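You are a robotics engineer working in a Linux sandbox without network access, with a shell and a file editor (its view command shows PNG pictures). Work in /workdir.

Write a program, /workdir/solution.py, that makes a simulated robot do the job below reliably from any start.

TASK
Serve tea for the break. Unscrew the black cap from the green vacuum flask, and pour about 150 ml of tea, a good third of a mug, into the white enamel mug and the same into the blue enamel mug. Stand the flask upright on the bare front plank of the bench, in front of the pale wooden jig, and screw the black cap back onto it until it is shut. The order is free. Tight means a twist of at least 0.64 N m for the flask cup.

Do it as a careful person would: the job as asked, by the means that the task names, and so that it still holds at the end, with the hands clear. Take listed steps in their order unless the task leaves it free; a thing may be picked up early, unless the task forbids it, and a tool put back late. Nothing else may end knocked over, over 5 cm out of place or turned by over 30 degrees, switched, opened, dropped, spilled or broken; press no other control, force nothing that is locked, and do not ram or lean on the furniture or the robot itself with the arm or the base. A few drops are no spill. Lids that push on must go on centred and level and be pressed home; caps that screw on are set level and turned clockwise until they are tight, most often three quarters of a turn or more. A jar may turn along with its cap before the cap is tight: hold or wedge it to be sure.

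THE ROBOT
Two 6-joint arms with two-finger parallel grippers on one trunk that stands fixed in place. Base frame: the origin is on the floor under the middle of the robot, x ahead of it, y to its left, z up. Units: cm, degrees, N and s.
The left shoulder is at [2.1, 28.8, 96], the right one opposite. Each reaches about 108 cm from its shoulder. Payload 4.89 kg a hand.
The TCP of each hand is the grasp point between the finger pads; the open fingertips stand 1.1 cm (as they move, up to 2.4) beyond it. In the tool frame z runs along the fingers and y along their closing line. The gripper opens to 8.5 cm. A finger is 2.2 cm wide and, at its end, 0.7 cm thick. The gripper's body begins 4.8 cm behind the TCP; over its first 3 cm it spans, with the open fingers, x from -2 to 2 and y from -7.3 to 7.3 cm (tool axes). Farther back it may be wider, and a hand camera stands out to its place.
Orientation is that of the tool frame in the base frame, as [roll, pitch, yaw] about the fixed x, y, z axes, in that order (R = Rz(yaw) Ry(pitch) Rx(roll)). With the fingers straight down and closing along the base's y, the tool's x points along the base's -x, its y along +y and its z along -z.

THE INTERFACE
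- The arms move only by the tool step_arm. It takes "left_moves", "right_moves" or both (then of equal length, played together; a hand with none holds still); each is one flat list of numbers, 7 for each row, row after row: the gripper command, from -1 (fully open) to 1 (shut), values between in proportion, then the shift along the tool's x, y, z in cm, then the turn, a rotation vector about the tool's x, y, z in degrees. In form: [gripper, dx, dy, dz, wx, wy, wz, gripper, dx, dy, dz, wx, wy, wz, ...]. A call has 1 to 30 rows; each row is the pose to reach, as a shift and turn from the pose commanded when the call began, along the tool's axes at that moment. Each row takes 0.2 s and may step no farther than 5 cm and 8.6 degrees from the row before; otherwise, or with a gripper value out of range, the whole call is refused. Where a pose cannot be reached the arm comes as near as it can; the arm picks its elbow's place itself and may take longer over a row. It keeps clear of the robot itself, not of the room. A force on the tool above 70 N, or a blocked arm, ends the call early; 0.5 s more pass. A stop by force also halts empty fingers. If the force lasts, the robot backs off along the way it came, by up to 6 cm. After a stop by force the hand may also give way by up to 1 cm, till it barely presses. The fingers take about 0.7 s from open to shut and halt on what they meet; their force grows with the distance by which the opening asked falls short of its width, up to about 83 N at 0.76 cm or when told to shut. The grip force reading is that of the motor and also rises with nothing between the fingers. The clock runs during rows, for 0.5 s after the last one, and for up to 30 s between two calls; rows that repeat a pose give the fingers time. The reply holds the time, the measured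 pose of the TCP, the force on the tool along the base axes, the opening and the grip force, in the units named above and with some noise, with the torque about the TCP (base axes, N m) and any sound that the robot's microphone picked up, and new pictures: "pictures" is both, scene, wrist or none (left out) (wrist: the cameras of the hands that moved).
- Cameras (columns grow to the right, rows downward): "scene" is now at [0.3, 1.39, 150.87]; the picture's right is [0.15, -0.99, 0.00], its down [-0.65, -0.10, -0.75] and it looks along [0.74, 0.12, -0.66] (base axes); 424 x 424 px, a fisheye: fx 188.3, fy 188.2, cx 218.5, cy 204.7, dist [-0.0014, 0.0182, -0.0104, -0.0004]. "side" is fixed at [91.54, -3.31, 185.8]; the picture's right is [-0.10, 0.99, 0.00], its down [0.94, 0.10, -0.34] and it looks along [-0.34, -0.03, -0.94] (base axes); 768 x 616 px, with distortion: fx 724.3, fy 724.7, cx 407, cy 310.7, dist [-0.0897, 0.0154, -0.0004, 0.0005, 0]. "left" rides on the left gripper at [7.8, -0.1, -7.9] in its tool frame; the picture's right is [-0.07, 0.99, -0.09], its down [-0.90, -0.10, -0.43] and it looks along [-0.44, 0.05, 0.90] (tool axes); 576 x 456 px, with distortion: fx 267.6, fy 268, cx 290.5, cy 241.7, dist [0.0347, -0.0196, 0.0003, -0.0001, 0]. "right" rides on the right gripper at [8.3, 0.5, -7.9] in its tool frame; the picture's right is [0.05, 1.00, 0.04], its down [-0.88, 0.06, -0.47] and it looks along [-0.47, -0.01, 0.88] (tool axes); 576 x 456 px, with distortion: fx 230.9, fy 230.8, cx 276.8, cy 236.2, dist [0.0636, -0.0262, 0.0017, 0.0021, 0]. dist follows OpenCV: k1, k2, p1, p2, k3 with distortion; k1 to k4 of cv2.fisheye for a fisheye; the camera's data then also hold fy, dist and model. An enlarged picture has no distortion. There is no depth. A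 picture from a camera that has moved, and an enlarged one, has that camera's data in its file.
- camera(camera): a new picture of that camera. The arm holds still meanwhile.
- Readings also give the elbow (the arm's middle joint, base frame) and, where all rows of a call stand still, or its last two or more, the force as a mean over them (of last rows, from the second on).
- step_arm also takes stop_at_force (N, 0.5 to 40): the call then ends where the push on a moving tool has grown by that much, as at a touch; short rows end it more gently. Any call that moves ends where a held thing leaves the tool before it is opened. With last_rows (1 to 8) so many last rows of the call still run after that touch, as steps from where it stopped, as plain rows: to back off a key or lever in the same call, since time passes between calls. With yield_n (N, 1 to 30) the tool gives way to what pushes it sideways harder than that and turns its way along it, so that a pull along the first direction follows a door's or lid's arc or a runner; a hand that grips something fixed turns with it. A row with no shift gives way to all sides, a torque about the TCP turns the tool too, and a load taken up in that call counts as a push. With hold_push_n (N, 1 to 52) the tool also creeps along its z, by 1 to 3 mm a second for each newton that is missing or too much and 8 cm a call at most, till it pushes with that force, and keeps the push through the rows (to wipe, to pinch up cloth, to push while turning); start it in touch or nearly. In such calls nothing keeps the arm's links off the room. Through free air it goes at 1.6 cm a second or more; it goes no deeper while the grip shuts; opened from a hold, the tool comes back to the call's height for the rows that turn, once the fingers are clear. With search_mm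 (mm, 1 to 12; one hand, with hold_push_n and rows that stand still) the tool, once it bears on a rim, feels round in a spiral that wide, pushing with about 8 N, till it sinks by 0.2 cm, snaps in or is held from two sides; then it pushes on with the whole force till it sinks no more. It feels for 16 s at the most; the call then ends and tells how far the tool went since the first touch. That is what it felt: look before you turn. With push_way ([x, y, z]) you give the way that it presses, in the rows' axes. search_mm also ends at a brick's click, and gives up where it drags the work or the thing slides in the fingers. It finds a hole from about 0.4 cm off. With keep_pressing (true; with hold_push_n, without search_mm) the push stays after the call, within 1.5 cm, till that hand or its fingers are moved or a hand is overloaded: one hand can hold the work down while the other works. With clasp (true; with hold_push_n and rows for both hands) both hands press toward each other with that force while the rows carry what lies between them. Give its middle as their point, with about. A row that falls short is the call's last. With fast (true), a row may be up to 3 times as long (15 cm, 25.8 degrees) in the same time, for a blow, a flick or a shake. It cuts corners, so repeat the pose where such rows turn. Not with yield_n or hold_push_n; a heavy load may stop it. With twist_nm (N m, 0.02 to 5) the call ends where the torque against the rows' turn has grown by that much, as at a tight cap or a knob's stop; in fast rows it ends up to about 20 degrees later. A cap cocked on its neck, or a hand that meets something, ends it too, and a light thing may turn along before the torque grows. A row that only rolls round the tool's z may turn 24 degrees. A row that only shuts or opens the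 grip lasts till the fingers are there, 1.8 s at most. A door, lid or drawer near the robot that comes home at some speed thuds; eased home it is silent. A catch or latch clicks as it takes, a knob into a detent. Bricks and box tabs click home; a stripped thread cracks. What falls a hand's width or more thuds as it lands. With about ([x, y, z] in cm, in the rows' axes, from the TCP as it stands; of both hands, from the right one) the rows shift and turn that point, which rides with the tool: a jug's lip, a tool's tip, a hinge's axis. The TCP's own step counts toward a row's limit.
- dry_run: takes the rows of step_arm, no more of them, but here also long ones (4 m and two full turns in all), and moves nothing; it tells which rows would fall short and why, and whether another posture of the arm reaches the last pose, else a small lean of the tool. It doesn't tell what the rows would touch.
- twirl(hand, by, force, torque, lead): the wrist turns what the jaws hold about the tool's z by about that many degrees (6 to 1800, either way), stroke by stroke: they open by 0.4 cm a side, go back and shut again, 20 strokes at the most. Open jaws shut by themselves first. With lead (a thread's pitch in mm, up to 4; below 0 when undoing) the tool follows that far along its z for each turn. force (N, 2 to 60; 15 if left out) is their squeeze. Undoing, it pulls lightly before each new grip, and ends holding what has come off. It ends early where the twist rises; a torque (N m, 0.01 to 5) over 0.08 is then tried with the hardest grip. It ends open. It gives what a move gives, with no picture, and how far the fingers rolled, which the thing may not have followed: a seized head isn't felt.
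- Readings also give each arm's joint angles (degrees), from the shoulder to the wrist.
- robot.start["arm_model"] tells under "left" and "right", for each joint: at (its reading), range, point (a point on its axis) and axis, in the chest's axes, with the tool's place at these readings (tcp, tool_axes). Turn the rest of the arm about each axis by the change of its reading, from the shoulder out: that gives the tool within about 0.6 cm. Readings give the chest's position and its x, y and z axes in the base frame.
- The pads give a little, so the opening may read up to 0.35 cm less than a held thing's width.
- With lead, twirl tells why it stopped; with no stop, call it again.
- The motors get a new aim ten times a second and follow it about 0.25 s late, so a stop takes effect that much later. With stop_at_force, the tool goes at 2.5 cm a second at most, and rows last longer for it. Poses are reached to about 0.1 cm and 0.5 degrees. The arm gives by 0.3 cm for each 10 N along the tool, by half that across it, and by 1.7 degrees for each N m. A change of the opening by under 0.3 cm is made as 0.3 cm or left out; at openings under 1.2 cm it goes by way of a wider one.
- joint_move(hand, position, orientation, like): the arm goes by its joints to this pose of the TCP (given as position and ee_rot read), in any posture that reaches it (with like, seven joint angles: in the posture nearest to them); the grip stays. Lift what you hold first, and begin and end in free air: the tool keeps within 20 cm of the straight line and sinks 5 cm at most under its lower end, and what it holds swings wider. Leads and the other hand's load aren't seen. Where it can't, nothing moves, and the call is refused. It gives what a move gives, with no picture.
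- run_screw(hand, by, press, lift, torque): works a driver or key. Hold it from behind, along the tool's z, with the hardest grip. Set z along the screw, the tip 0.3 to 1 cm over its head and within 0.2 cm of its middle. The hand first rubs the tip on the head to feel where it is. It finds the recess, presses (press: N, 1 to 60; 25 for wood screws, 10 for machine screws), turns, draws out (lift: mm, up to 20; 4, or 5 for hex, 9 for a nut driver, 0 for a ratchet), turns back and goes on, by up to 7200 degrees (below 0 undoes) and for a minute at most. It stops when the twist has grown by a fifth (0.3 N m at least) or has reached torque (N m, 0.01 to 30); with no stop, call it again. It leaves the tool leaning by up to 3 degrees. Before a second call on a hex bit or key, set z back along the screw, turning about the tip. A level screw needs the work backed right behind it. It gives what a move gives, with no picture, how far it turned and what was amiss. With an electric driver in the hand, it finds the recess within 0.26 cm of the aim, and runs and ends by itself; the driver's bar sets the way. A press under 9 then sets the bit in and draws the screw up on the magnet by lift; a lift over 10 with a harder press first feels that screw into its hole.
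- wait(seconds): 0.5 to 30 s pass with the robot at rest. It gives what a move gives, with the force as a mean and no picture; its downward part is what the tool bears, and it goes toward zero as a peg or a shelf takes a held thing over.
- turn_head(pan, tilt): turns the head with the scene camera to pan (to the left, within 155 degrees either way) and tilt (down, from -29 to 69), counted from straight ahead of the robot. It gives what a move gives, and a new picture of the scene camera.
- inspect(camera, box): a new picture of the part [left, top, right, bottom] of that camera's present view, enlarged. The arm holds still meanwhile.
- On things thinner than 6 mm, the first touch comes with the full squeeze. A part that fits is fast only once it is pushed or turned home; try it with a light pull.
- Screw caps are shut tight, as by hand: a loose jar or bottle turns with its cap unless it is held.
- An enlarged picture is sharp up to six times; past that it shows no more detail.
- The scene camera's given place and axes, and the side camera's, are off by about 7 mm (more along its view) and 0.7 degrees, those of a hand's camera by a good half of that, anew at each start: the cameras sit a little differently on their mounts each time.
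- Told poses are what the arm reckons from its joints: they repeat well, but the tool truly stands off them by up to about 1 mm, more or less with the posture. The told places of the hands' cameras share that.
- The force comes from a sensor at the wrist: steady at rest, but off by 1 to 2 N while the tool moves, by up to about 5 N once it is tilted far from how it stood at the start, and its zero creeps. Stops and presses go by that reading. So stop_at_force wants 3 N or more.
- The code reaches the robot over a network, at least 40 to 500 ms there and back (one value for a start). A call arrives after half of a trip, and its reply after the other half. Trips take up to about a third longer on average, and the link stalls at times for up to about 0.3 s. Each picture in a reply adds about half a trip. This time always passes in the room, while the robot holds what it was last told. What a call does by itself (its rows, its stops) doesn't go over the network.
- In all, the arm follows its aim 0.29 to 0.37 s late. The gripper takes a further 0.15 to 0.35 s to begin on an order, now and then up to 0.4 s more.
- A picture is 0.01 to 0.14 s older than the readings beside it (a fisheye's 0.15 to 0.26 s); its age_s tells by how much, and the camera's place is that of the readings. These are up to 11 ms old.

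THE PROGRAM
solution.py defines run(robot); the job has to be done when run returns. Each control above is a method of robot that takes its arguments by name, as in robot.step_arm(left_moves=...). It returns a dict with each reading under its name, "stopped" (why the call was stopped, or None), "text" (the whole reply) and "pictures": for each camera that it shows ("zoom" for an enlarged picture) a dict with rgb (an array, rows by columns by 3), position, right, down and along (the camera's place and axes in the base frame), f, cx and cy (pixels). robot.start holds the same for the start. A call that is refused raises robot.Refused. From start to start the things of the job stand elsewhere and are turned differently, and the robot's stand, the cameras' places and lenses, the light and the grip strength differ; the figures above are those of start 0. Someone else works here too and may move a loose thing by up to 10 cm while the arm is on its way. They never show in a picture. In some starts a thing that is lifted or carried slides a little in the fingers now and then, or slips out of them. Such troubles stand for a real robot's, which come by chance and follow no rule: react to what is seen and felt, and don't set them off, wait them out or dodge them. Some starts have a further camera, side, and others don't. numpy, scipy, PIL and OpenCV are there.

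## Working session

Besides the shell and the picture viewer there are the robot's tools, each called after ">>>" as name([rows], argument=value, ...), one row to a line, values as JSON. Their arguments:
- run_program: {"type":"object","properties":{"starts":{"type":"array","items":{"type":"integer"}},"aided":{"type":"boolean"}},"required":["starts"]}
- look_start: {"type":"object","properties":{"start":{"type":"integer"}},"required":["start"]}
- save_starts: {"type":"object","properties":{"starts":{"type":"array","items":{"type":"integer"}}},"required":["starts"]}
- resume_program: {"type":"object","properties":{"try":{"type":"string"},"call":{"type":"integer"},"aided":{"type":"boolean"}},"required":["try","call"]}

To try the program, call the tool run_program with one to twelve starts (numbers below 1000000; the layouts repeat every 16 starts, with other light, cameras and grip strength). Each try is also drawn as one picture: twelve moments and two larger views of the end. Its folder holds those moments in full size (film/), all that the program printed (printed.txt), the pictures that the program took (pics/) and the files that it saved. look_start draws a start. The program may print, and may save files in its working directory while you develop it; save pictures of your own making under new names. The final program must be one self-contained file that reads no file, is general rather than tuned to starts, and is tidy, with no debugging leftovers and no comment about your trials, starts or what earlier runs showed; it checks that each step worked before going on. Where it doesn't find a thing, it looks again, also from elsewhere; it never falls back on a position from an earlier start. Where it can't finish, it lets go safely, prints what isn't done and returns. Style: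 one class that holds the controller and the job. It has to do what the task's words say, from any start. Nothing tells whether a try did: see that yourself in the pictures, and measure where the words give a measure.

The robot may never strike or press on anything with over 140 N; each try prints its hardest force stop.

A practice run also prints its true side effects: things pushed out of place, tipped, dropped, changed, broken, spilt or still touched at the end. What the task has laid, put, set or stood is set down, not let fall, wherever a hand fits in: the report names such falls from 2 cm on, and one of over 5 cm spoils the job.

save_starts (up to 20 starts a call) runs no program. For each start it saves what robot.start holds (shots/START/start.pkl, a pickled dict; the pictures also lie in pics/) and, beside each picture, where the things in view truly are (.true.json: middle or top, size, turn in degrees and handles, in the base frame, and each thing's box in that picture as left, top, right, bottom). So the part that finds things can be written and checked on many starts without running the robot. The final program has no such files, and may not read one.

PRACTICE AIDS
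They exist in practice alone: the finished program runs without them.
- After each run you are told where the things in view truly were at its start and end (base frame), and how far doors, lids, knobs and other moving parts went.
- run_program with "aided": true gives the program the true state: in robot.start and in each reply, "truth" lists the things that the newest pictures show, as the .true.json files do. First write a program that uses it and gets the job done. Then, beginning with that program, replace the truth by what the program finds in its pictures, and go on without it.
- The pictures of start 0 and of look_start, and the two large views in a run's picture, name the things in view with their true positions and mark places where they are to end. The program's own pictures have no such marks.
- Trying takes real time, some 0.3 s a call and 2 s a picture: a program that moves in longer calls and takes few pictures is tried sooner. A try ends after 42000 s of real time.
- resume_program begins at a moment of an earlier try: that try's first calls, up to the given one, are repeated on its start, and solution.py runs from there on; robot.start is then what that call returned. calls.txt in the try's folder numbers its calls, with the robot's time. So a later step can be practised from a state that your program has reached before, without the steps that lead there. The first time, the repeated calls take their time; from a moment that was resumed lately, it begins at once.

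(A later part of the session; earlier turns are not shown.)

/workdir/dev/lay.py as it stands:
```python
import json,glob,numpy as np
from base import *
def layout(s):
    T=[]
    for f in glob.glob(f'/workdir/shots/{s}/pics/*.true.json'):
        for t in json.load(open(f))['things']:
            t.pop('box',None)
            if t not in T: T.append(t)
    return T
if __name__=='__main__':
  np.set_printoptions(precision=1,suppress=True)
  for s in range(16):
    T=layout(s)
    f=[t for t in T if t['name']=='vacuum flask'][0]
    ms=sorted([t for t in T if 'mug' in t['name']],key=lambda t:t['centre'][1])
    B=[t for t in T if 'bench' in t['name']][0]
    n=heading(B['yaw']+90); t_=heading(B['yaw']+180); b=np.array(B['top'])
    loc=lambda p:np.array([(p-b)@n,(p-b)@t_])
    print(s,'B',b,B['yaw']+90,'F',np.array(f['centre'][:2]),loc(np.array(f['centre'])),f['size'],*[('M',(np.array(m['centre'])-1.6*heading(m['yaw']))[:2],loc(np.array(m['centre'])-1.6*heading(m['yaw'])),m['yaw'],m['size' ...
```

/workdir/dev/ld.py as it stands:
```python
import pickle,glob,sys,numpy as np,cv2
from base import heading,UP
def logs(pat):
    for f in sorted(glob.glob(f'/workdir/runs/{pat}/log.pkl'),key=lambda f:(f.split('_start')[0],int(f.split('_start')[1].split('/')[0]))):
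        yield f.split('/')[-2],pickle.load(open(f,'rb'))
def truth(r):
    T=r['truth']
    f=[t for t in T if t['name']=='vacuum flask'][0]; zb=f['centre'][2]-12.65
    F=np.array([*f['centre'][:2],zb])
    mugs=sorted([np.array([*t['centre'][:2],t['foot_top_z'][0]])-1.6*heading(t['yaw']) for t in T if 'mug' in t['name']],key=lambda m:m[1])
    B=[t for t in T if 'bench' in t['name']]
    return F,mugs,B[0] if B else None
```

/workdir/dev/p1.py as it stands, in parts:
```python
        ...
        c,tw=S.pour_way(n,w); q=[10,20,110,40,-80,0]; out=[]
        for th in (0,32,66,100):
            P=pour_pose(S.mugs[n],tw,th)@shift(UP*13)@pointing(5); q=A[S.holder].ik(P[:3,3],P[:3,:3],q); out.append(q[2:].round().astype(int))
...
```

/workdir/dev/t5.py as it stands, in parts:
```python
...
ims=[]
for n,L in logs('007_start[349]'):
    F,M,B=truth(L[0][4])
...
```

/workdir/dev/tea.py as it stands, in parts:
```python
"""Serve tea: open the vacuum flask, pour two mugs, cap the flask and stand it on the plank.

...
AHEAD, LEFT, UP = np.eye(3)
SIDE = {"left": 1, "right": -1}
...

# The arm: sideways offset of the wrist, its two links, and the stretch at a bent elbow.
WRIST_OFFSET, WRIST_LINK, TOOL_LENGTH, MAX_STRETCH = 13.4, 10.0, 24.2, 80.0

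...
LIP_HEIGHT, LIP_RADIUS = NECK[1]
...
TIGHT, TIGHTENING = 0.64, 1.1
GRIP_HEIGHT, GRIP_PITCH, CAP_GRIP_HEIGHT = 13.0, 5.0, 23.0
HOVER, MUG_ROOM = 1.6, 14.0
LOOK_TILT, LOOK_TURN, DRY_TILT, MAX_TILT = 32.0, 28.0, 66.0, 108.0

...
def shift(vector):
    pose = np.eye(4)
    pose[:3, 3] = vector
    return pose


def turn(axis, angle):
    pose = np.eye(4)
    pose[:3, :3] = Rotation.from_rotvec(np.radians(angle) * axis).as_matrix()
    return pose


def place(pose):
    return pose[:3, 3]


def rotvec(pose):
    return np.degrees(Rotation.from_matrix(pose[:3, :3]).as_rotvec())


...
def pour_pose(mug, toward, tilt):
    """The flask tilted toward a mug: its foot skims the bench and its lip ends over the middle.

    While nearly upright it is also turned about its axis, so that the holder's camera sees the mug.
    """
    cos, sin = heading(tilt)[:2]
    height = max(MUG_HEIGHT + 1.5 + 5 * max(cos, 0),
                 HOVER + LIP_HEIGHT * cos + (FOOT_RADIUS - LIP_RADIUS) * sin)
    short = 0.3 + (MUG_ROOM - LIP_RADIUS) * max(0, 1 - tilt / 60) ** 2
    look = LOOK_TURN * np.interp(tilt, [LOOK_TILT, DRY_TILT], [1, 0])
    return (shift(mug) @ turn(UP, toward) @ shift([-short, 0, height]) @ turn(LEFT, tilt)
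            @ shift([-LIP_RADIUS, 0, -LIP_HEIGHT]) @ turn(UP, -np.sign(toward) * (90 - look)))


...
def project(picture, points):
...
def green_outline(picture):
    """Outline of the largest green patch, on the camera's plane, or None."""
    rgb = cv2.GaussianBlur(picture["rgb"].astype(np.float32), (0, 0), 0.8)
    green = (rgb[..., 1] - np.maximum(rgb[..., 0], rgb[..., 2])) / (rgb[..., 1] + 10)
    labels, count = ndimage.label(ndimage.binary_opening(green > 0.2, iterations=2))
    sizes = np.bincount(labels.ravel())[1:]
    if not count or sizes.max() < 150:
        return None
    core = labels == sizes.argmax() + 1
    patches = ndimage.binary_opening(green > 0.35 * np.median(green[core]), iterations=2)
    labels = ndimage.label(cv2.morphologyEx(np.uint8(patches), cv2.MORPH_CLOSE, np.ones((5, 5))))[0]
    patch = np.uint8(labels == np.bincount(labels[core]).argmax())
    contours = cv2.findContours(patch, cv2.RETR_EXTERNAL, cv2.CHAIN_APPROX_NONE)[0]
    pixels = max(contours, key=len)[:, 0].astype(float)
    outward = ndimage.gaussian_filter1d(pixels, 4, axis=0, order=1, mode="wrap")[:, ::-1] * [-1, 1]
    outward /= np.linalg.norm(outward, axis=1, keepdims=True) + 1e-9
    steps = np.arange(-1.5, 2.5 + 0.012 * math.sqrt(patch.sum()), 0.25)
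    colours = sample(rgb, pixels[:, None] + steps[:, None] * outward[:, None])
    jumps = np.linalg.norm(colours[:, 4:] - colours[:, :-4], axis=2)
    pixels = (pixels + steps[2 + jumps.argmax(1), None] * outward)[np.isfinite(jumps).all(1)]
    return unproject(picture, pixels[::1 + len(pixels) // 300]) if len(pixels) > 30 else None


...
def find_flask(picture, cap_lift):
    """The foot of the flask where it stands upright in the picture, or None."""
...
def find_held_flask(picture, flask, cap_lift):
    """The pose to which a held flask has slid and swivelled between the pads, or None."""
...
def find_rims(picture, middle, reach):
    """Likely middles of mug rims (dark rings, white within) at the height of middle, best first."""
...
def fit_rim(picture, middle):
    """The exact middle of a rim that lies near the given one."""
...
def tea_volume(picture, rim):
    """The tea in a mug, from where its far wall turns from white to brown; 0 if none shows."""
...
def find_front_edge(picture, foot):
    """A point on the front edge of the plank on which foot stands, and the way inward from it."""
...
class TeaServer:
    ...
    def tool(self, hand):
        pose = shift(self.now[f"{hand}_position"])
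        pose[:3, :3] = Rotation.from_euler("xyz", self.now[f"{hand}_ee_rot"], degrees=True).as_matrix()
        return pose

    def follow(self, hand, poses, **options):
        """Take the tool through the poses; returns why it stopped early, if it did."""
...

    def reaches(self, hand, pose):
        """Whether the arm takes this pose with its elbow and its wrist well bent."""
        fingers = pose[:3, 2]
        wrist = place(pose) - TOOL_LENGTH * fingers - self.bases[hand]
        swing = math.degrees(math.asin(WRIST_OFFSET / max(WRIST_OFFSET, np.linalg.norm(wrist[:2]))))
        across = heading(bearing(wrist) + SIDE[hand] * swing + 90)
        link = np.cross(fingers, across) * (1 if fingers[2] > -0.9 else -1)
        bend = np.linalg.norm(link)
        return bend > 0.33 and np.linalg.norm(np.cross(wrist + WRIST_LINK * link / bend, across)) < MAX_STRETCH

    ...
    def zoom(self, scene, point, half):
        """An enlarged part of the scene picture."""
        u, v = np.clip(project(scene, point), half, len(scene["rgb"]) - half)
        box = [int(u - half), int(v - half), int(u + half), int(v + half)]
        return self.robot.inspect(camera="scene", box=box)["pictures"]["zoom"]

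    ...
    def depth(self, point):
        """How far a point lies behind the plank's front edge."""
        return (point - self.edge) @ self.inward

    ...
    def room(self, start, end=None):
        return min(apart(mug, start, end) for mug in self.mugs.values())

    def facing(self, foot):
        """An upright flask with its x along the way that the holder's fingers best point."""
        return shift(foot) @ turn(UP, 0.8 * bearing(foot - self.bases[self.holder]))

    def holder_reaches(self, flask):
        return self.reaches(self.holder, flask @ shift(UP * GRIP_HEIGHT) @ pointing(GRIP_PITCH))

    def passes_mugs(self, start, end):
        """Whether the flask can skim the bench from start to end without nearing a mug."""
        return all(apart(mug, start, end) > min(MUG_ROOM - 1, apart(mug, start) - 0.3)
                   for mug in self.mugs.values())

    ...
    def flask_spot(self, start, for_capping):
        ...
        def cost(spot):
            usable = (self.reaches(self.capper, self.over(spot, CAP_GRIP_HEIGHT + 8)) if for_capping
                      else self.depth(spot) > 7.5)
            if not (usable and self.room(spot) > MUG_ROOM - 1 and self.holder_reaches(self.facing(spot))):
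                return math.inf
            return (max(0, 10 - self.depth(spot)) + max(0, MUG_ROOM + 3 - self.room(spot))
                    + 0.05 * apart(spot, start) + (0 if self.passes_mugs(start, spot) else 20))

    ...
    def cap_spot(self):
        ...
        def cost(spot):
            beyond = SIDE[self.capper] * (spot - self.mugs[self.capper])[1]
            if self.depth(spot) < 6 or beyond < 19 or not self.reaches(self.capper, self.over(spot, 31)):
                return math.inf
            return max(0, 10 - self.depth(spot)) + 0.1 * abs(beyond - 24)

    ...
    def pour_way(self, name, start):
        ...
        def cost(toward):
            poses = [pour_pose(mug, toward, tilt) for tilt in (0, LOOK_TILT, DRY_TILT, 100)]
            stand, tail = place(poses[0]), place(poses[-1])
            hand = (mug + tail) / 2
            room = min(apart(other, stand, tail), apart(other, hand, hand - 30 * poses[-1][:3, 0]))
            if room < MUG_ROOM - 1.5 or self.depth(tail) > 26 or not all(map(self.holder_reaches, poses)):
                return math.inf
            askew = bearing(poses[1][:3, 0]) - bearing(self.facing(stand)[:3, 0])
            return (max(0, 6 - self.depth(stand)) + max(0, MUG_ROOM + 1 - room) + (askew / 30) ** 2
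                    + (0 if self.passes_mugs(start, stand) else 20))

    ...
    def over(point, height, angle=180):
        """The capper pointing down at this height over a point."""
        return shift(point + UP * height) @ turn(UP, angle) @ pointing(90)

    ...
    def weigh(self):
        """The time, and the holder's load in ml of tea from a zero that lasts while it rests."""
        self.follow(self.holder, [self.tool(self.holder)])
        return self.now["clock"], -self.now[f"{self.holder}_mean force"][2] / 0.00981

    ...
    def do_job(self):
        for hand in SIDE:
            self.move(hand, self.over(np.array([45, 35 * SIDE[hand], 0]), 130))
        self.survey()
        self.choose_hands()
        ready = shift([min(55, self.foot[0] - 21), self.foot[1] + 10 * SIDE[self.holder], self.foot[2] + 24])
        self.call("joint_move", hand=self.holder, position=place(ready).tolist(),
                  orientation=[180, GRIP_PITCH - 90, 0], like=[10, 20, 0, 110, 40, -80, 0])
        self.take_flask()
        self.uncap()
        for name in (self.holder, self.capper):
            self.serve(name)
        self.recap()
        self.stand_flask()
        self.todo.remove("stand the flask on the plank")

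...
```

```bash
cd /workdir/dev && python3 - <<'E'
s=open('tea.py').read()
s=s.replace("short = 0.3 + (MUG_ROOM - LIP_RADIUS) * max(0, 1 - tilt / 60) ** 2","short = max(0.3, POUR_DISTANCE - LIP_HEIGHT * sin - LIP_RADIUS * cos)")
s=s.replace("HOVER, MUG_ROOM = 1.6, 14.0","HOVER, MUG_ROOM, POUR_DISTANCE = 1.6, 14.0, 23.0")
s=s.replace("= 32.0, 28.0, 66.0, 108.0","= 25.0, 30.0, 66.0, 108.0")
open('tea.py','w').write(s)
E
sed -i 's/(0,32,66,100)/(0,25,66,100)/' p1.py; python3 p1.py | grep -v capper
```

```text
[[ 0.  0.  0.]
 [ 0.  0.  0.]
 [ 0.  0. -0.]] [180. -85.   0.]
0 left 0.9s work 0.2 [79.4 -6. ] d12 r17.0 cap 0.0 [ 79.3 -58. ]
     left 3.1 84 d6 [  24   -6 -158   13] [  36  -21 -146   49] [  89   43 -108   67] [  90   44 -107  100]
     right 0.0 -93 d8 [ 77  29 -84  -1] [ 59   4 -94 -21] [  34   14 -137  -64] [  34   16 -138 -101]
1 left 0.9s work 9.6 [68.9 12. ] d2 r15.8 cap 0.0 [ 77.6 -26. ]
     left 0.6 69 d6 [ 101   40 -119    3] [  98   22 -105   27] [108  53 -56  65] [109  54 -54 101]
     right 0.1 -84 d7 [111  45 -64  -2] [100  23 -78 -26] [  93   45 -126  -65] [  93   46 -127 -101]
2 left 0.9s work 4.8 [79.1 -4. ] d6 r17.3 cap 0.0 [ 81.4 -42. ]
     left 0.0 48 d6 [ 88  34 -97   1] [ 78  13 -86  21] [ 76  35 -41  64] [ 77  37 -40 101]
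     right 0.0 -81 d12 [ 77  29 -84  -1] [ 59   4 -94 -21] [  35   14 -136  -64] [  35   16 -137 -101]
3 left 1.0s work 0.4 [78.5 -4. ] d10 r17.3 cap 0.0 [ 78.5 -44. ]
     left 0.0 48 d6 [108  43 -84  -1] [ 97  20 -73  17] [ 89  40 -28  62] [ 90  44 -27 102]
     right 0.0 -84 d13 [ 83  31 -82  -1] [ 65   7 -93 -22] [  46   19 -136  -64] [  45   21 -137 -101]
4 right 0.9s work 6.0 [80.2  8. ] d6 r16.2 cap 1.0 [87.4 48. ]
     right 0.3 -69 d6 [ 103   39 -107    2] [ 97  20 -95  24] [101  47 -46  64] [102  49 -45 101]
     left 0.0 87 d8 [ 80  29 -82  -1] [ 62   5 -92 -22] [  43   17 -135  -64] [  42   19 -136 -101]
5 left 0.9s work 0.2 [ 83.1 -12. ] d14 r17.3 cap 0.0 [ 83.3 -52. ]
     left 3.4 90 d6 [  34   -2 -161   14] [  44  -18 -148   51] [  94   46 -110   67] [  96   47 -109  100]
     right 0.0 -90 d8 [ 85  33 -82  -1] [ 68   9 -93 -22] [  49   21 -136  -64] [  49   24 -137 -101]
6 right 0.9s work 6.8 [78.9  4. ] d4 r18.0 cap 0.0 [86.6 44. ]
     right 0.6 -66 d6 [  84   31 -117    3] [  80   13 -105   27] [ 91  43 -58  65] [ 91  44 -57 101]
     left 0.0 84 d10 [ 78  29 -81  -1] [ 60   4 -92 -22] [  39   16 -135  -64] [  39   18 -136 -101]
7 left 0.9s work 3.2 [80.3 -8. ] d8 r17.3 cap 0.1 [ 86.4 -44. ]
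     left 0.8 78 d7 [  98   37 -122    3] [  95   19 -109   28] [108  52 -59  65] [109  52 -58 101]
     right 0.1 -93 d22 [ 56  17 -68  -2] [ 36  -8 -78 -26] [  24    8 -121  -65] [  24   10 -122 -100]
8 right 0.8s work 8.4 [79.9  6. ] d3 r16.9 cap 0.2 [88.6 38. ]
     right 1.6 -90 d6 [  82   29 -135    5] [  83   12 -122   33] [105  51 -75  66] [105  52 -74 100]
     left 0.0 81 d14 [ 70  25 -80  -1] [ 50   0 -91 -22] [  25    9 -133  -64] [  25   11 -134 -101]
9 right 0.9s work 6.6 [74.9 -2. ] d4 r18.0 cap 0.0 [85.4 40. ]
     right 0.7 -78 d7 [ 103   39 -119    3] [  99   21 -105   27] [110  53 -55  65] [111  53 -54 101]
     left 0.0 87 d7 [ 96  37 -75  -1] [ 82  14 -87 -24] [  70   32 -132  -64] [  70   33 -133 -101]
10 right 0.8s work 4.7 [82. 10.] d9 r13.5 cap 0.1 [81.1 46. ]
     right 18.4 -39 d-12 [  99   40 -107    2] [ 93  20 -95  24] [ 98  47 -47  64] [ 98  49 -46 101]
     left 23.5 117 d15 [ 50  13 -42  -6] [ 42  -8 -54 -35] [ 61  29 -95 -66] [  62   30  -96 -100]
11 right 0.8s work 11.1 [73.8 -4. ] d0 r17.5 cap 0.1 [87. 32.]
     right 1.9 -90 d7 [  80   27 -140    6] [  81   10 -127   36] [107  52 -81  66] [108  52 -80 100]
     left 0.0 78 d9 [ 92  36 -78  -1] [ 77  13 -90 -23] [  62   28 -134  -64] [  62   30 -135 -101]
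12 left 0.9s work 4.6 [76.5  0. ] d7 r16.3 cap 0.0 [ 79.8 -40. ]
     left 0.9 75 d6 [  92   35 -126    4] [  91   17 -113   30] [106  52 -64  65] [107  52 -63 100]
     right 0.0 -90 d7 [ 96  38 -71  -2] [ 83  15 -83 -25] [  73   34 -129  -64] [  73   35 -130 -101]
13 left 0.8s work 4.4 [78.2 -4. ] d7 r16.7 cap 0.0 [ 86.2 -44. ]
     left 0.0 63 d6 [117  47 -86   0] [107  24 -74  18] [101  46 -27  62] [102  50 -27 102]
     right 0.0 -84 d8 [ 88  33 -83  -1] [ 72   9 -94 -21] [  53   22 -137  -64] [  53   25 -138 -101]
14 right 1.0s work 1.5 [75.8 -2. ] d9 r17.5 cap 0.1 [76.5 36. ]
     right 0.2 -63 d7 [ 106   43 -105    1] [100  23 -92  23] [103  50 -43  64] [103  51 -42 101]
     left 0.0 81 d16 [ 87  34 -78  -1] [ 72  11 -89 -23] [  57   26 -133  -64] [  57   28 -134 -101]
15 left 0.9s work 0.4 [81. -8.] d11 r17.7 cap 0.1 [ 78.6 -48. ]
     left 0.9 66 d7 [  74   26 -128    4] [  72    9 -116   31] [ 92  45 -70  65] [ 93  45 -69 100]
     right 0.0 -87 d15 [ 72  26 -81  -1] [ 52   1 -91 -22] [  27   10 -134  -64] [  27   12 -135 -101]
```

```bash
cd /workdir/dev && python3 - <<'E'
s=open('tea.py').read()
def rep(a,b):
    global s
    assert s.count(a)==1,(s.count(a),a)
    s=s.replace(a,b)
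rep("short = max(0.3, POUR_DISTANCE - LIP_HEIGHT * sin - LIP_RADIUS * cos)","""distance = np.interp(tilt, [0, LOOK_TILT, 60], [MUG_ROOM + 0.5, 21, 23])
    short = max(0.3, distance - LIP_HEIGHT * sin - LIP_RADIUS * cos)""")
rep("HOVER, MUG_ROOM, POUR_DISTANCE = 1.6, 14.0, 23.0","HOVER, MUG_ROOM = 1.6, 14.0")
rep("""# The arm: sideways offset of the wrist, its two links, and the stretch at a bent elbow.
WRIST_OFFSET, WRIST_LINK, TOOL_LENGTH, MAX_STRETCH = 13.4, 10.0, 24.2, 80.0""","""# The arm: sideways offset of the wrist, its two links, and the stretch at a well bent elbow.
WRIST_OFFSET, WRIST_LINK, TOOL_LENGTH, EASY_STRETCH = 13.4, 10.0, 24.2, 79.3""")
rep('''    def reaches(self, hand, pose):
        """Whether the arm takes this pose with its elbow and its wrist well bent."""''','''    def strain(self, hand, pose):
        """A cost that is 0 while elbow and wrist are well bent in this pose, and grows as they straighten."""''')
rep('''        bend = np.linalg.norm(link)
        return bend > 0.33 and np.linalg.norm(np.cross(wrist + WRIST_LINK * link / bend, across)) < MAX_STRETCH''','''        bend = np.linalg.norm(link) + 1e-9
        stretch = np.linalg.norm(np.cross(wrist + WRIST_LINK * link / bend, across))
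        return (max(0, stretch - EASY_STRETCH) / 0.4) ** 2 + (max(0, 0.6 - bend) / 0.09) ** 2''')
rep('''    def holder_reaches(self, flask):
        return self.reaches(''','''    def holder_strain(self, flask):
        return self.strain(''')
rep('''            usable = (self.reaches(self.capper, self.over(spot, CAP_GRIP_HEIGHT + 8)) if for_capping
                      else self.depth(spot) > 7.5)
            if not (usable and self.room(spot) > MUG_ROOM - 1 and self.holder_reaches(self.facing(spot))):
                return math.inf
            return (max(0, 10 - self.depth(spot)) + max(0, MUG_ROOM + 3 - self.room(spot))
''','''            if self.room(spot) < MUG_ROOM - 1 or (self.depth(spot) < 7.5 and not for_capping):
                return math.inf
            strain = self.holder_strain(self.facing(spot))
            if for_capping:
                strain += self.strain(self.capper, self.over(spot, CAP_CARRY_HEIGHT))
            return (strain + max(0, 10 - self.depth(spot)) + max(0, MUG_ROOM + 2 - self.room(spot))
''')
rep('''            if self.depth(spot) < 6 or beyond < 19 or not self.reaches(self.capper, self.over(spot, 31)):
                return math.inf
            return max(0, 10 - self.depth(spot)) + 0.1 * abs(beyond - 24)''','''            if self.depth(spot) < 6 or beyond < 19:
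                return math.inf
            return (self.strain(self.capper, self.over(spot, CAP_CARRY_HEIGHT))
                    + abs(10 - self.depth(spot)) + 0.1 * abs(beyond - 24))''')
rep('''> 26 or not all(map(self.holder_reaches, poses)):''','''> 26:''')
rep('''                    + (0 if self.passes_mugs(start, stand) else 20))''','''                    + max(map(self.holder_strain, poses)) + (0 if self.passes_mugs(start, stand) else 20))''')
rep("GRIP_HEIGHT, GRIP_PITCH, CAP_GRIP_HEIGHT = 13.0, 5.0, 23.0","GRIP_HEIGHT, GRIP_PITCH, CAP_GRIP_HEIGHT, CAP_CARRY_HEIGHT = 13.0, 5.0, 23.0, 31.0")
open('tea.py','w').write(s)
E
python3 p1.py | grep -v capper
cat > logtail.py <<'E'


import pickle, time, traceback
class Logged:
    def __init__(s,robot):
        s.r=robot; s.start=robot.start; s.Refused=robot.Refused; s.log=[]; s.S=None
    def __getattr__(s,name):
        f=getattr(s.r,name)
        def g(**kw):
            t=time.time(); tag='>'.join(fr.name for fr in traceback.extract_stack()[:-1] if hasattr(Dev,fr.name) and fr.name not in('run','do_job','call','follow'))
            r=f(**kw); r['wall']=(t,time.time())
            import copy
            r['state']=copy.deepcopy({k:v for k,v in vars(s.S).items() if k not in('robot','now')})
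            s.log.append((len(s.log)+1,name,tag,kw,r)); return r
        return g
def run(robot):
    L=Logged(robot); L.S=Dev(L)
    try: L.S.run()
    finally: pickle.dump(L.log,open('log.pkl','wb'))
E
cat > d1.py <<'E'


class Dev(TeaServer):
    tested=False
    def dose(self,amount):
        if not self.tested:
            self.tested=True; H=self.holder
            for kind in ('roll','path'):
                out=[self.weigh()[1]]
                for k in range(1,5):
                    if kind=='roll': self.follow(H,[self.tool(H)@turn(UP,-2*np.sign(self.leaning[1])*(1 if k<3 else -1))])
                    else: self.follow(H,[pour_pose(*self.leaning,DRY_TILT+2-2*abs(k-1))@self.hold])
                    out.append(self.weigh()[1]); out.append(self.weigh()[1])
                print(kind,np.diff(out).round().astype(int))
        return amount
E
cat tea.py d1.py logtail.py > ../solution.py
```

```text
[[ 0.  0.  0.]
 [ 0.  0.  0.]
 [ 0.  0. -0.]] [180. -85.   0.]
0 left 1.1s work 0.2 [79.4 -6. ] d12 r17.0 cap 0.0 [ 78.3 -58. ]
     left 2.9 78 d6 [  64   18 -147    8] [  56   -6 -139   43] [  93   45 -100   66] [ 95  46 -99 100]
     right 0.0 -96 d8 [ 63  22 -86   0] [ 54   2 -91 -22] [  37   15 -133  -64] [  37   17 -134 -101]
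1 left 1.0s work 9.5 [67.9 12. ] d1 r16.2 cap 0.0 [ 77.6 -26. ]
     left 0.0 57 d7 [113  46 -90   0] [107  26 -85  21] [108  52 -37  63] [108  54 -36 101]
     right 0.0 -81 d7 [106  43 -79  -1] [100  23 -84 -24] [  92   44 -130  -64] [  92   45 -131 -101]
2 left 1.2s work 5.1 [78.9 -6. ] d6 r15.8 cap 0.0 [ 80.4 -42. ]
     left 0.0 48 d11 [ 83  32 -89   0] [ 77  12 -84  21] [ 76  35 -41  64] [ 77  37 -40 101]
     right 0.0 -87 d15 [ 62  21 -82  -1] [ 52   1 -87 -23] [  40   17 -128  -64] [  40   19 -129 -101]
3 left 1.2s work 0.6 [78.5 -4. ] d10 r17.3 cap 0.0 [ 78.5 -44. ]
     left 0.0 57 d14 [ 96  38 -91   0] [ 90  18 -86  21] [ 91  43 -41  64] [ 92  45 -40 101]
     right 0.0 -87 d15 [ 70  25 -85   0] [ 61   5 -90 -23] [  48   20 -132  -64] [  48   22 -133 -101]
4 right 1.1s work 6.0 [80.2  8. ] d6 r16.2 cap 1.3 [87.2 46. ]
     right 0.0 -63 d9 [106  41 -88   0] [100  21 -83  20] [101  47 -37  63] [101  49 -36 101]
     left 0.0 90 d8 [ 67  23 -84  -1] [ 58   3 -89 -23] [  45   18 -131  -64] [  45   20 -132 -101]
5 right 1.1s work 1.3 [77.6  2. ] d10 r15.6 cap 0.1 [73.4 42. ]
     right 2.0 -87 d6 [  80   27 -144    7] [  74    4 -136   41] [105  52 -95  66] [106  52 -93 100]
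     left 0.0 90 d7 [ 90  36 -81  -1] [ 83  16 -87 -24] [  74   35 -130  -64] [  74   37 -131 -101]
6 right 1.1s work 6.9 [79.  6.] d4 r16.2 cap 0.0 [85.6 44. ]
     right 0.0 -54 d7 [ 96  38 -90   0] [ 90  18 -85  21] [ 91  43 -41  64] [ 91  45 -40 101]
     left 0.0 87 d11 [ 64  22 -84  -1] [ 55   2 -89 -23] [  41   17 -131  -64] [  41   19 -132 -101]
7 left 1.2s work 3.5 [80.3 -8. ] d8 r17.3 cap 0.1 [ 85.4 -44. ]
     left 0.1 66 d7 [111  44 -94   0] [105  24 -88  22] [109  51 -41  64] [109  53 -40 101]
     right 0.8 -96 d22 [ 42  10 -70  -2] [ 27 -12 -76 -27] [  26    9 -117  -65] [  26   11 -118 -100]
8 right 1.1s work 8.6 [80.  8.] d3 r15.7 cap 1.0 [87.7 40. ]
     right 1.2 -90 d6 [  90   34 -127    4] [  84   13 -120   33] [105  51 -75  66] [105  52 -74 100]
     left 0.0 84 d16 [ 55  18 -83  -1] [ 44  -3 -88 -23] [  28   11 -129  -64] [  28   13 -130 -101]
9 right 1.0s work 6.4 [76.1  0. ] d5 r15.9 cap 0.0 [85.4 40. ]
     right 0.1 -69 d7 [112  44 -94   0] [107  24 -89  22] [110  52 -41  64] [111  53 -40 101]
     left 0.0 87 d6 [ 87  33 -83  -1] [ 80  13 -88 -23] [  70   32 -132  -64] [  70   33 -133 -101]
10 right 1.0s work 4.6 [82. 10.] d9 r13.5 cap 0.1 [81.1 46. ]
     right 9.1 -57 d-2 [  80   30 -124    3] [  74    9 -117   32] [ 94  46 -74  65] [ 95  47 -73 100]
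     left 3.2 117 d12 [ 52  15 -48  -4] [ 42  -8 -55 -35] [ 61  29 -95 -66] [  62   30  -96 -100]
11 right 1.1s work 10.7 [75. -2.] d1 r15.4 cap 0.1 [87. 32.]
     right 1.0 -84 d6 [  96   37 -125    3] [  91   16 -118   32] [110  53 -72  65] [110  54 -71 100]
     left 0.0 81 d11 [ 81  31 -82  -1] [ 74  11 -87 -23] [  64   29 -130  -64] [  64   31 -131 -101]
12 left 1.0s work 4.0 [76.5  0. ] d7 r16.3 cap 0.0 [ 78.8 -40. ]
     left 0.2 66 d6 [ 105   42 -104    1] [100  22 -98  25] [108  52 -50  64] [108  53 -49 101]
     right 0.0 -87 d6 [ 89  35 -84  -1] [ 82  15 -89 -23] [  71   33 -133  -64] [  71   35 -134 -101]
13 left 1.1s work 4.1 [78.2 -4. ] d7 r16.7 cap 0.0 [ 86.2 -44. ]
     left 0.1 72 d13 [107  42 -92   0] [101  22 -87  22] [103  49 -41  64] [104  50 -40 101]
     right 0.0 -87 d9 [ 76  28 -86   0] [ 67   8 -91 -22] [  55   24 -133  -64] [  55   26 -134 -101]
14 right 1.2s work 1.2 [76.7  0. ] d10 r15.4 cap 0.1 [75.5 36. ]
     right 0.0 -60 d10 [107  44 -90   0] [102  24 -85  21] [103  49 -39  64] [103  51 -38 101]
     left 0.0 84 d19 [ 76  29 -81  -1] [ 68   9 -86 -24] [  59   27 -129  -64] [  58   29 -130 -101]
15 left 1.1s work 0.4 [79.9 -8. ] d10 r18.0 cap 0.1 [ 78.6 -48. ]
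     left 0.1 51 d6 [ 95  38 -99   1] [ 89  18 -94  24] [ 94  45 -48  64] [ 95  47 -47 101]
     right 0.0 -90 d16 [ 57  19 -83  -1] [ 47  -2 -89 -23] [  31   12 -130  -64] [  31   14 -131 -101]
```

```bash
cd /workdir/dev && cat > t8.py <<'E'
from ld import logs,truth
from tea import *
import time
np.set_printoptions(precision=2,suppress=True,linewidth=220)
sub=lambda a,b:None if a is None else a-b
for n,L in logs('008*'):
    F,M,B=truth(L[0][4]); H=[x for x in L if x[1]=='joint_move'][0][3]['hand']
    g=lambda t,c:[x for x in L if x[2]==t][0][4]['pictures'][c]
    t=time.time(); f=find_flask(g('flask','zoom'),0); e=find_front_edge(g('wide','zoom'),f)
    print(n,sub(find_flask(g('wide','zoom'),0),F),f-F,'edge %.1f'%((e[0]-B['top'])@e[1]),*[sub(find_flask(g(t,H),0),F) for t in('far','mid','near','near2','grip')],'%.1f'%(time.time()-t))
    print('    ',[[round(float(s),2) for s,p in find_rims(x[4]['pictures']['zoom'],m+UP*8,12)] for x,m in zip([x for x in L if x[2]=='mug'],M)],[[[round(float(s),2) for s,p in find_rims(g(t,H),m+UP*8,12)] for m in M] for t in ('mid','near','grip')])
    for x in L:
        r=x[4]
        if x[0]>13 and H in r.get('pictures',{}) and 'truth' in r and H+'_position' in r and r[H+'_opening']<8:
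            f=[t for t in r['truth'] if t['name']=='vacuum flask'][0]
            if f['tilt']>0: continue
            fl=shift(np.array(f['centre'])-UP*12.65)@turn(UP,-20*SIDE[H])
            cap=0 if x[2]=='grip' else None
            if x[2]=='C' and x is not L[-1]: continue
            for d in (0,3):
                t=time.time();s=find_held_flask(r['pictures'][H],shift(UP*d)@fl,cap)
                print('     held',x[2],None if s is None else (place(np.linalg.inv(fl)@s@shift(UP*20))-UP*20,rotvec(np.linalg.inv(fl)@s)[1].round(1)),'%.2f'%(time.time()-t),end='')
            print(sub(find_flask(r['pictures'][H],cap),place(fl)))
for n,L in logs('007_start[349]'):
    F,M,B=truth(L[0][4]); out=[]
    for x in [x for x in L if x[1]=='inspect']:
        pic=x[4]['pictures']['zoom']; m=min(M,key=lambda m:np.linalg.norm(project(pic,m+UP*8)-212))
        c=find_rims(pic,m+UP*8,5); f=fit_rim(pic,c[0][1]); out.append((x[2],round(float(c[0][0]),2),round(tea_volume(pic,f))))
    print(n,out)
E
python3 t8.py | sed 's/array//g; s/np.float64//g'
```

```text
008_start0 [-4.16  0.82  2.74] [-1.16  0.55  0.72] edge -15.0 [-0.59 -0.17  0.16] [-0.16 -0.14  0.09] [-0.16 -0.2   0.05] [-0.14 -0.23  0.04] [-0.13 -0.28  0.16] 0.8
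     [[0.97], [1.0]] [[[], [0.95]], [[], [0.85]], [[], []]]
008_start1 [-2.84 -0.37  1.34] [-0.34  0.19 -0.46] edge -14.0 [-0.79  0.25  0.02] [-0.66  0.42 -0.05] [-0.71  0.4   0.  ] [-0.74  0.37 -0.  ] [-0.68  0.34  0.04] 0.7
     [[1.0], [0.97]] [[[0.86], [0.92]], [[0.94], [0.81]], [[0.77], [0.44]]]
008_start2 [-5.81  0.91  2.97] [-1.55  1.31 -0.13] edge -15.8 [-0.57 -0.01  0.23] [-0.36 -0.04  0.11] [-0.41  0.01  0.04] [-0.46  0.    0.04] [-0.5   0.01  0.09] 0.7
     [[0.86], [0.91]] [[[0.77], [0.88]], [[0.82], [0.9]], [[0.81], [0.75]]]
008_start5 [-2.63  0.57  2.1 ] [ 0.07 -0.06  0.37] edge -13.7 [ 0.81 -0.13 -0.55] [ 0.78  0.07 -0.51] [ 0.72  0.   -0.56] [ 0.71  0.01 -0.59] [ 0.66 -0.07 -0.54] 0.6
     [[0.98], [0.99]] [[[0.73], [0.54]], [[], []], [[], []]]
008_start6 [-3.72  1.83  1.52] [-1.42  1.49  0.42] edge -15.3 [-1.18 -0.33  0.42] [-0.22 -0.01  0.25] [-0.27  0.02  0.29] [-0.28  0.03  0.24] [-0.26  0.02  0.28] 0.7
     [[0.78], [0.98]] [[[0.72, 0.46], [0.63]], [[], [0.83]], [[], [0.66]]]
008_start7 [-2.55 -0.04  2.44] [0.01 0.19 1.18] edge -14.0 [-1.23 -0.06  0.73] [-0.31 -0.28  0.21] [-0.32 -0.25  0.15] [-0.34 -0.24  0.09] [-0.29 -0.19  0.15] 0.7
     [[0.8], [0.9]] [[[0.69], []], [[0.73], []], [[], []]]
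008_start8 [-2.7   0.59  2.94] [ 0.98 -0.18  0.84] edge -12.8 [ 0.46  0.18 -0.26] [ 0.29  0.43 -0.12] [ 0.33  0.44 -0.16] [ 0.29  0.43 -0.14] [ 0.36  0.37 -0.1 ] 0.6
     [[0.97], [0.8]] [[[], [0.91]], [[], [0.93]], [[], [0.58]]]
008_start10 [-0.88  0.46  2.35] [1.02 0.54 1.13] edge -12.9 [ 0.25 -0.2   0.16] [ 0.01 -0.32  0.2 ] [-0.05 -0.37  0.12] [-0.08 -0.39  0.12] [-0.17 -0.28  0.17] 0.7
     [[0.71], [0.77]] [[[0.89], [0.7]], [[0.88], [0.43]], [[], []]]
008_start11 [-2.25  0.74  1.21] [ 0.7  -0.05 -0.48] edge -13.2 [-0.57  0.1   0.22] [-0.43 -0.04  0.36] [-0.46 -0.08  0.35] [-0.47 -0.11  0.33] [-0.5  -0.11  0.38] 0.7
     [[0.99], [0.89]] [[[], [0.87]], [[], [0.96]], [[], [0.45]]]
008_start12 [-2.75 -0.39  1.1 ] [-0.12  0.21 -0.91] edge -13.8 [-0.21  0.19 -0.64] [-0.12  0.1  -0.54] [-0.14  0.09 -0.51] [-0.17  0.09 -0.52] [-0.17  0.05 -0.44] 0.7
     [[0.97], [0.88]] [[[0.82], [0.82]], [[0.7], [0.68]], [[], [0.42]]]
     held F (([-0.21,  0.02, -0.32]), (-1.4)) 0.09     held F (([-0.21,  0.02, -0.32]), (-1.4)) 0.09[-0.25  0.11 -0.31]
008_start13 [-3.33 -2.21  2.13] [-0.24 -1.8   0.33] edge -14.4 [-0.3  -0.19  0.15] [-0.3  -0.19  0.14] [-0.3  -0.16  0.1 ] [-0.29 -0.14  0.1 ] [-0.25 -0.04  0.18] 0.7
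     [[0.86], [0.94]] [[[0.83], []], [[], []], [[], []]]
     held grip (([-0.3 , -0.28,  0.18]), (0.0)) 0.11     held grip (([-0.3 , -0.28,  0.18]), (0.0)) 0.10[-0.38 -0.16  0.18]
     held F (([-0.35, -0.25,  0.17]), (-1.5)) 0.08     held F (([-0.35, -0.25,  0.17]), (-1.5)) 0.08[-0.47 -0.1   0.15]
008_start17 [-0.77  0.51  0.54] [ 1.    0.94 -0.58] edge -12.7 [ 0.99  0.1  -0.69] [ 0.79 -0.18 -0.43] [ 0.76 -0.23 -0.47] [ 0.72 -0.22 -0.45] [ 0.66 -0.25 -0.37] 0.6
     [[0.99], [0.96]] [[[0.7], [0.8]], [[0.85], [0.45]], [[0.93], []]]
007_start3 [('empty', 0.66, 0), ('th80', 0.7, 0), ('th84', 0.71, 0), ('th88', 0.63, 162), ('th92', 0.56, 278), ('th96', 0.52, 343), ('end', 0.55, 340), ('end', 0.51, 343)]
007_start4 [('empty', 0.93, 0), ('th78', 0.89, 0), ('th82', 0.86, 0), ('th86', 0.77, 106), ('th90', 0.68, 229), ('th95', 0.6, 322), ('th100', 0.56, 350), ('th110', 0.53, 358), ('end', 0.64, 363), ('end', 0.65, 363)]
007_start9 [('empty', 1.0, 0), ('th85', 0.8, 82), ('th92', 0.68, 260), ('th100', 0.59, 345), ('end', 0.77, 350), ('end', 0.78, 348)]
```

>>> run_program(starts=[0,7,10,11], aided=true)

```text
start 0: the program ran to its end; ended at 102 s after 42 calls; force stops 0; side effects: flask is still touched; flask/cap is still touched; picture: runs/009_start0/film.png
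truly, at the start (base frame, cm): vacuum flask middle [83.7, -4.8, 89.3], turned 156.0 degrees; enamel mug middle [75.6, 9.1, 80.6], turned -100.0 degrees; enamel mug middle [73.0, -34.7, 80.6], turned -171.0 degrees; bare bench front top [81.2, -0.8, 76.6], turned -89.0 degrees
truly, at the end (base frame, cm): vacuum flask middle [79.5, -6.0, 89.3], turned 154.0 degrees; enamel mug middle [75.6, 9.1, 80.6], turned -100.0 degrees; enamel mug middle [73.0, -34.7, 80.6], turned -171.0 degrees; flask cup middle [78.4, -46.4, 107.8], turned -19.0 degrees; raffia tie middle [94.1, -4.0, 76.8]; raffia tie middle [97.1, -6.4, 77.2]; raffia tie middle [97.3, -7.7, 77.1]; raffia tie middle [97.5, -7.9, 76.8]; raffia tie middle [98.3, -5.5, 76.8]; raffia tie middle [98.9, -6.6, 77.2]; raffia tie middle [99.6, -7.1, 77.0]; raffia tie middle [99.1, -1.6, 76.8]; raffia tie middle [100.0, -3.7, 76.8]; raffia tie middle [101.0, -7.4, 76.8]; red-marked batten middle [108.3, -5.2, 83.7], turned -89.0 degrees; green-marked batten middle [112.4, -8.1, 83.7], turned -89.0 degrees
Giving up: the right hand cannot reach its aim.
Not done: unscrew the cap, fill the left mug, fill the right mug, screw the cap on tight, stand the flask on the plank.

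start 7: the program ran to its end; ended at 305 s after 175 calls; force stops 0; side effects: none; picture: runs/009_start7/film.png
truly, at the start (base frame, cm): vacuum flask middle [91.5, 12.8, 90.1], turned -71.0 degrees; enamel mug middle [81.6, 44.6, 81.4], turned -73.0 degrees; enamel mug middle [93.1, -19.2, 81.4], turned 56.0 degrees; bare bench front top [85.0, 5.5, 77.4], turned -85.0 degrees
truly, at the end (base frame, cm): vacuum flask middle [81.4, -7.8, 90.1], turned -83.0 degrees; enamel mug middle [81.6, 44.6, 81.4], turned -73.0 degrees; enamel mug middle [93.1, -19.2, 81.4], turned 56.0 degrees; bare bench front top [85.0, 5.5, 77.4], turned -85.0 degrees; flask cup middle [81.4, -7.8, 100.6], turned 146.0 degrees; raffia tie middle [100.4, 3.2, 77.6]; raffia tie middle [101.0, 1.0, 78.1]; raffia tie middle [101.2, -0.8, 78.0]; raffia tie middle [101.3, 1.1, 78.0]; raffia tie middle [101.8, -0.3, 77.6]; raffia tie middle [102.4, 2.1, 77.6]; raffia tie middle [102.9, 6.1, 77.6]; raffia tie middle [104.0, 0.7, 78.0]; raffia tie middle [104.0, 4.1, 77.6]; raffia tie middle [105.3, 0.5, 77.6]; red-marked batten middle [112.4, 3.1, 84.5], turned -84.0 degrees
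roll [ 18  -2  24   2 -12  -2   3   0]
path [-50   1  48   4  39  -1   8  -4]
The left mug holds about 150 ml.
The right mug holds about 150 ml.
Tea is served.

start 10: the program ran to its end; ended at 230 s after 108 calls; force stops 0; side effects: flask is still touched; picture: runs/009_start10/film.png
truly, at the start (base frame, cm): vacuum flask middle [81.4, 6.9, 88.9], turned 174.0 degrees; enamel mug middle [78.9, 24.5, 80.3], turned 70.0 degrees; enamel mug middle [79.0, -6.9, 80.3], turned -76.0 degrees; bare bench front top [87.0, 8.4, 76.3], turned -87.0 degrees; flask cup middle [81.4, 6.9, 99.5], turned -160.0 degrees
truly, at the end (base frame, cm): vacuum flask middle [81.1, 8.0, 89.0], turned 175.0 degrees; enamel mug middle [78.9, 24.5, 80.3], turned 70.0 degrees; enamel mug middle [79.0, -6.9, 80.3], turned -76.0 degrees; bare bench front top [87.0, 8.4, 76.3], turned -87.0 degrees; flask cup middle [81.1, 8.1, 99.7], turned -166.0 degrees; raffia tie middle [98.7, 2.8, 76.7]; raffia tie middle [101.2, 5.0, 76.5]; raffia tie middle [103.7, 2.0, 76.9]; raffia tie middle [103.6, 1.9, 76.5]; raffia tie middle [104.3, 4.3, 76.5]; raffia tie middle [104.9, 8.2, 76.5]; raffia tie middle [104.7, 3.1, 76.9]; raffia tie middle [104.8, 2.0, 76.8]; raffia tie middle [105.9, 6.2, 76.5]; raffia tie middle [107.0, 2.6, 76.5]; red-marked batten middle [114.3, 5.0, 83.4], turned -87.0 degrees
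roll [ 61  -1 -94   2  29   2 -13   0]
path [  0   1  45  -1  57  -3 -16   0]
The right mug holds about 150 ml.
The left mug holds about 150 ml.
Giving up: the left hand cannot reach its aim.
Not done: screw the cap on tight, stand the flask on the plank.

start 11: the program ran to its end; ended at 259 s after 119 calls; force stops 0; side effects: none; picture: runs/009_start11/film.png
truly, at the start (base frame, cm): vacuum flask middle [89.2, -18.4, 89.4], turned -162.0 degrees; enamel mug middle [87.6, 8.9, 80.8], turned 73.0 degrees; enamel mug middle [78.2, -41.8, 80.8], turned 131.0 degrees; bare bench front top [87.7, -4.5, 76.8], turned -95.0 degrees
truly, at the end (base frame, cm): vacuum flask middle [84.4, -9.8, 89.4], turned -157.0 degrees; enamel mug middle [87.6, 8.9, 80.8], turned 73.0 degrees; enamel mug middle [78.2, -41.8, 80.8], turned 131.0 degrees; bare bench front top [87.7, -4.5, 76.8], turned -95.0 degrees; flask cup middle [84.4, -9.8, 100.0], turned 2.0 degrees; raffia tie middle [99.5, -14.5, 77.3]; raffia tie middle [101.7, -10.1, 77.0]; raffia tie middle [103.1, -13.4, 77.0]; raffia tie middle [104.1, -11.2, 77.0]; raffia tie middle [105.1, -13.1, 77.5]; raffia tie middle [105.3, -12.7, 77.5]; raffia tie middle [105.8, -15.2, 77.2]; raffia tie middle [105.4, -7.4, 77.0]; raffia tie middle [106.1, -9.5, 77.0]; raffia tie middle [106.6, -13.3, 77.0]; red-marked batten middle [114.1, -12.1, 83.9], turned -95.0 degrees
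roll [-30   1  37   1  12   1  24   3]
path [-56  -3  61   1  22   1  27   0]
The right mug holds about 150 ml.
The left mug holds about 150 ml.
Tea is served.
```

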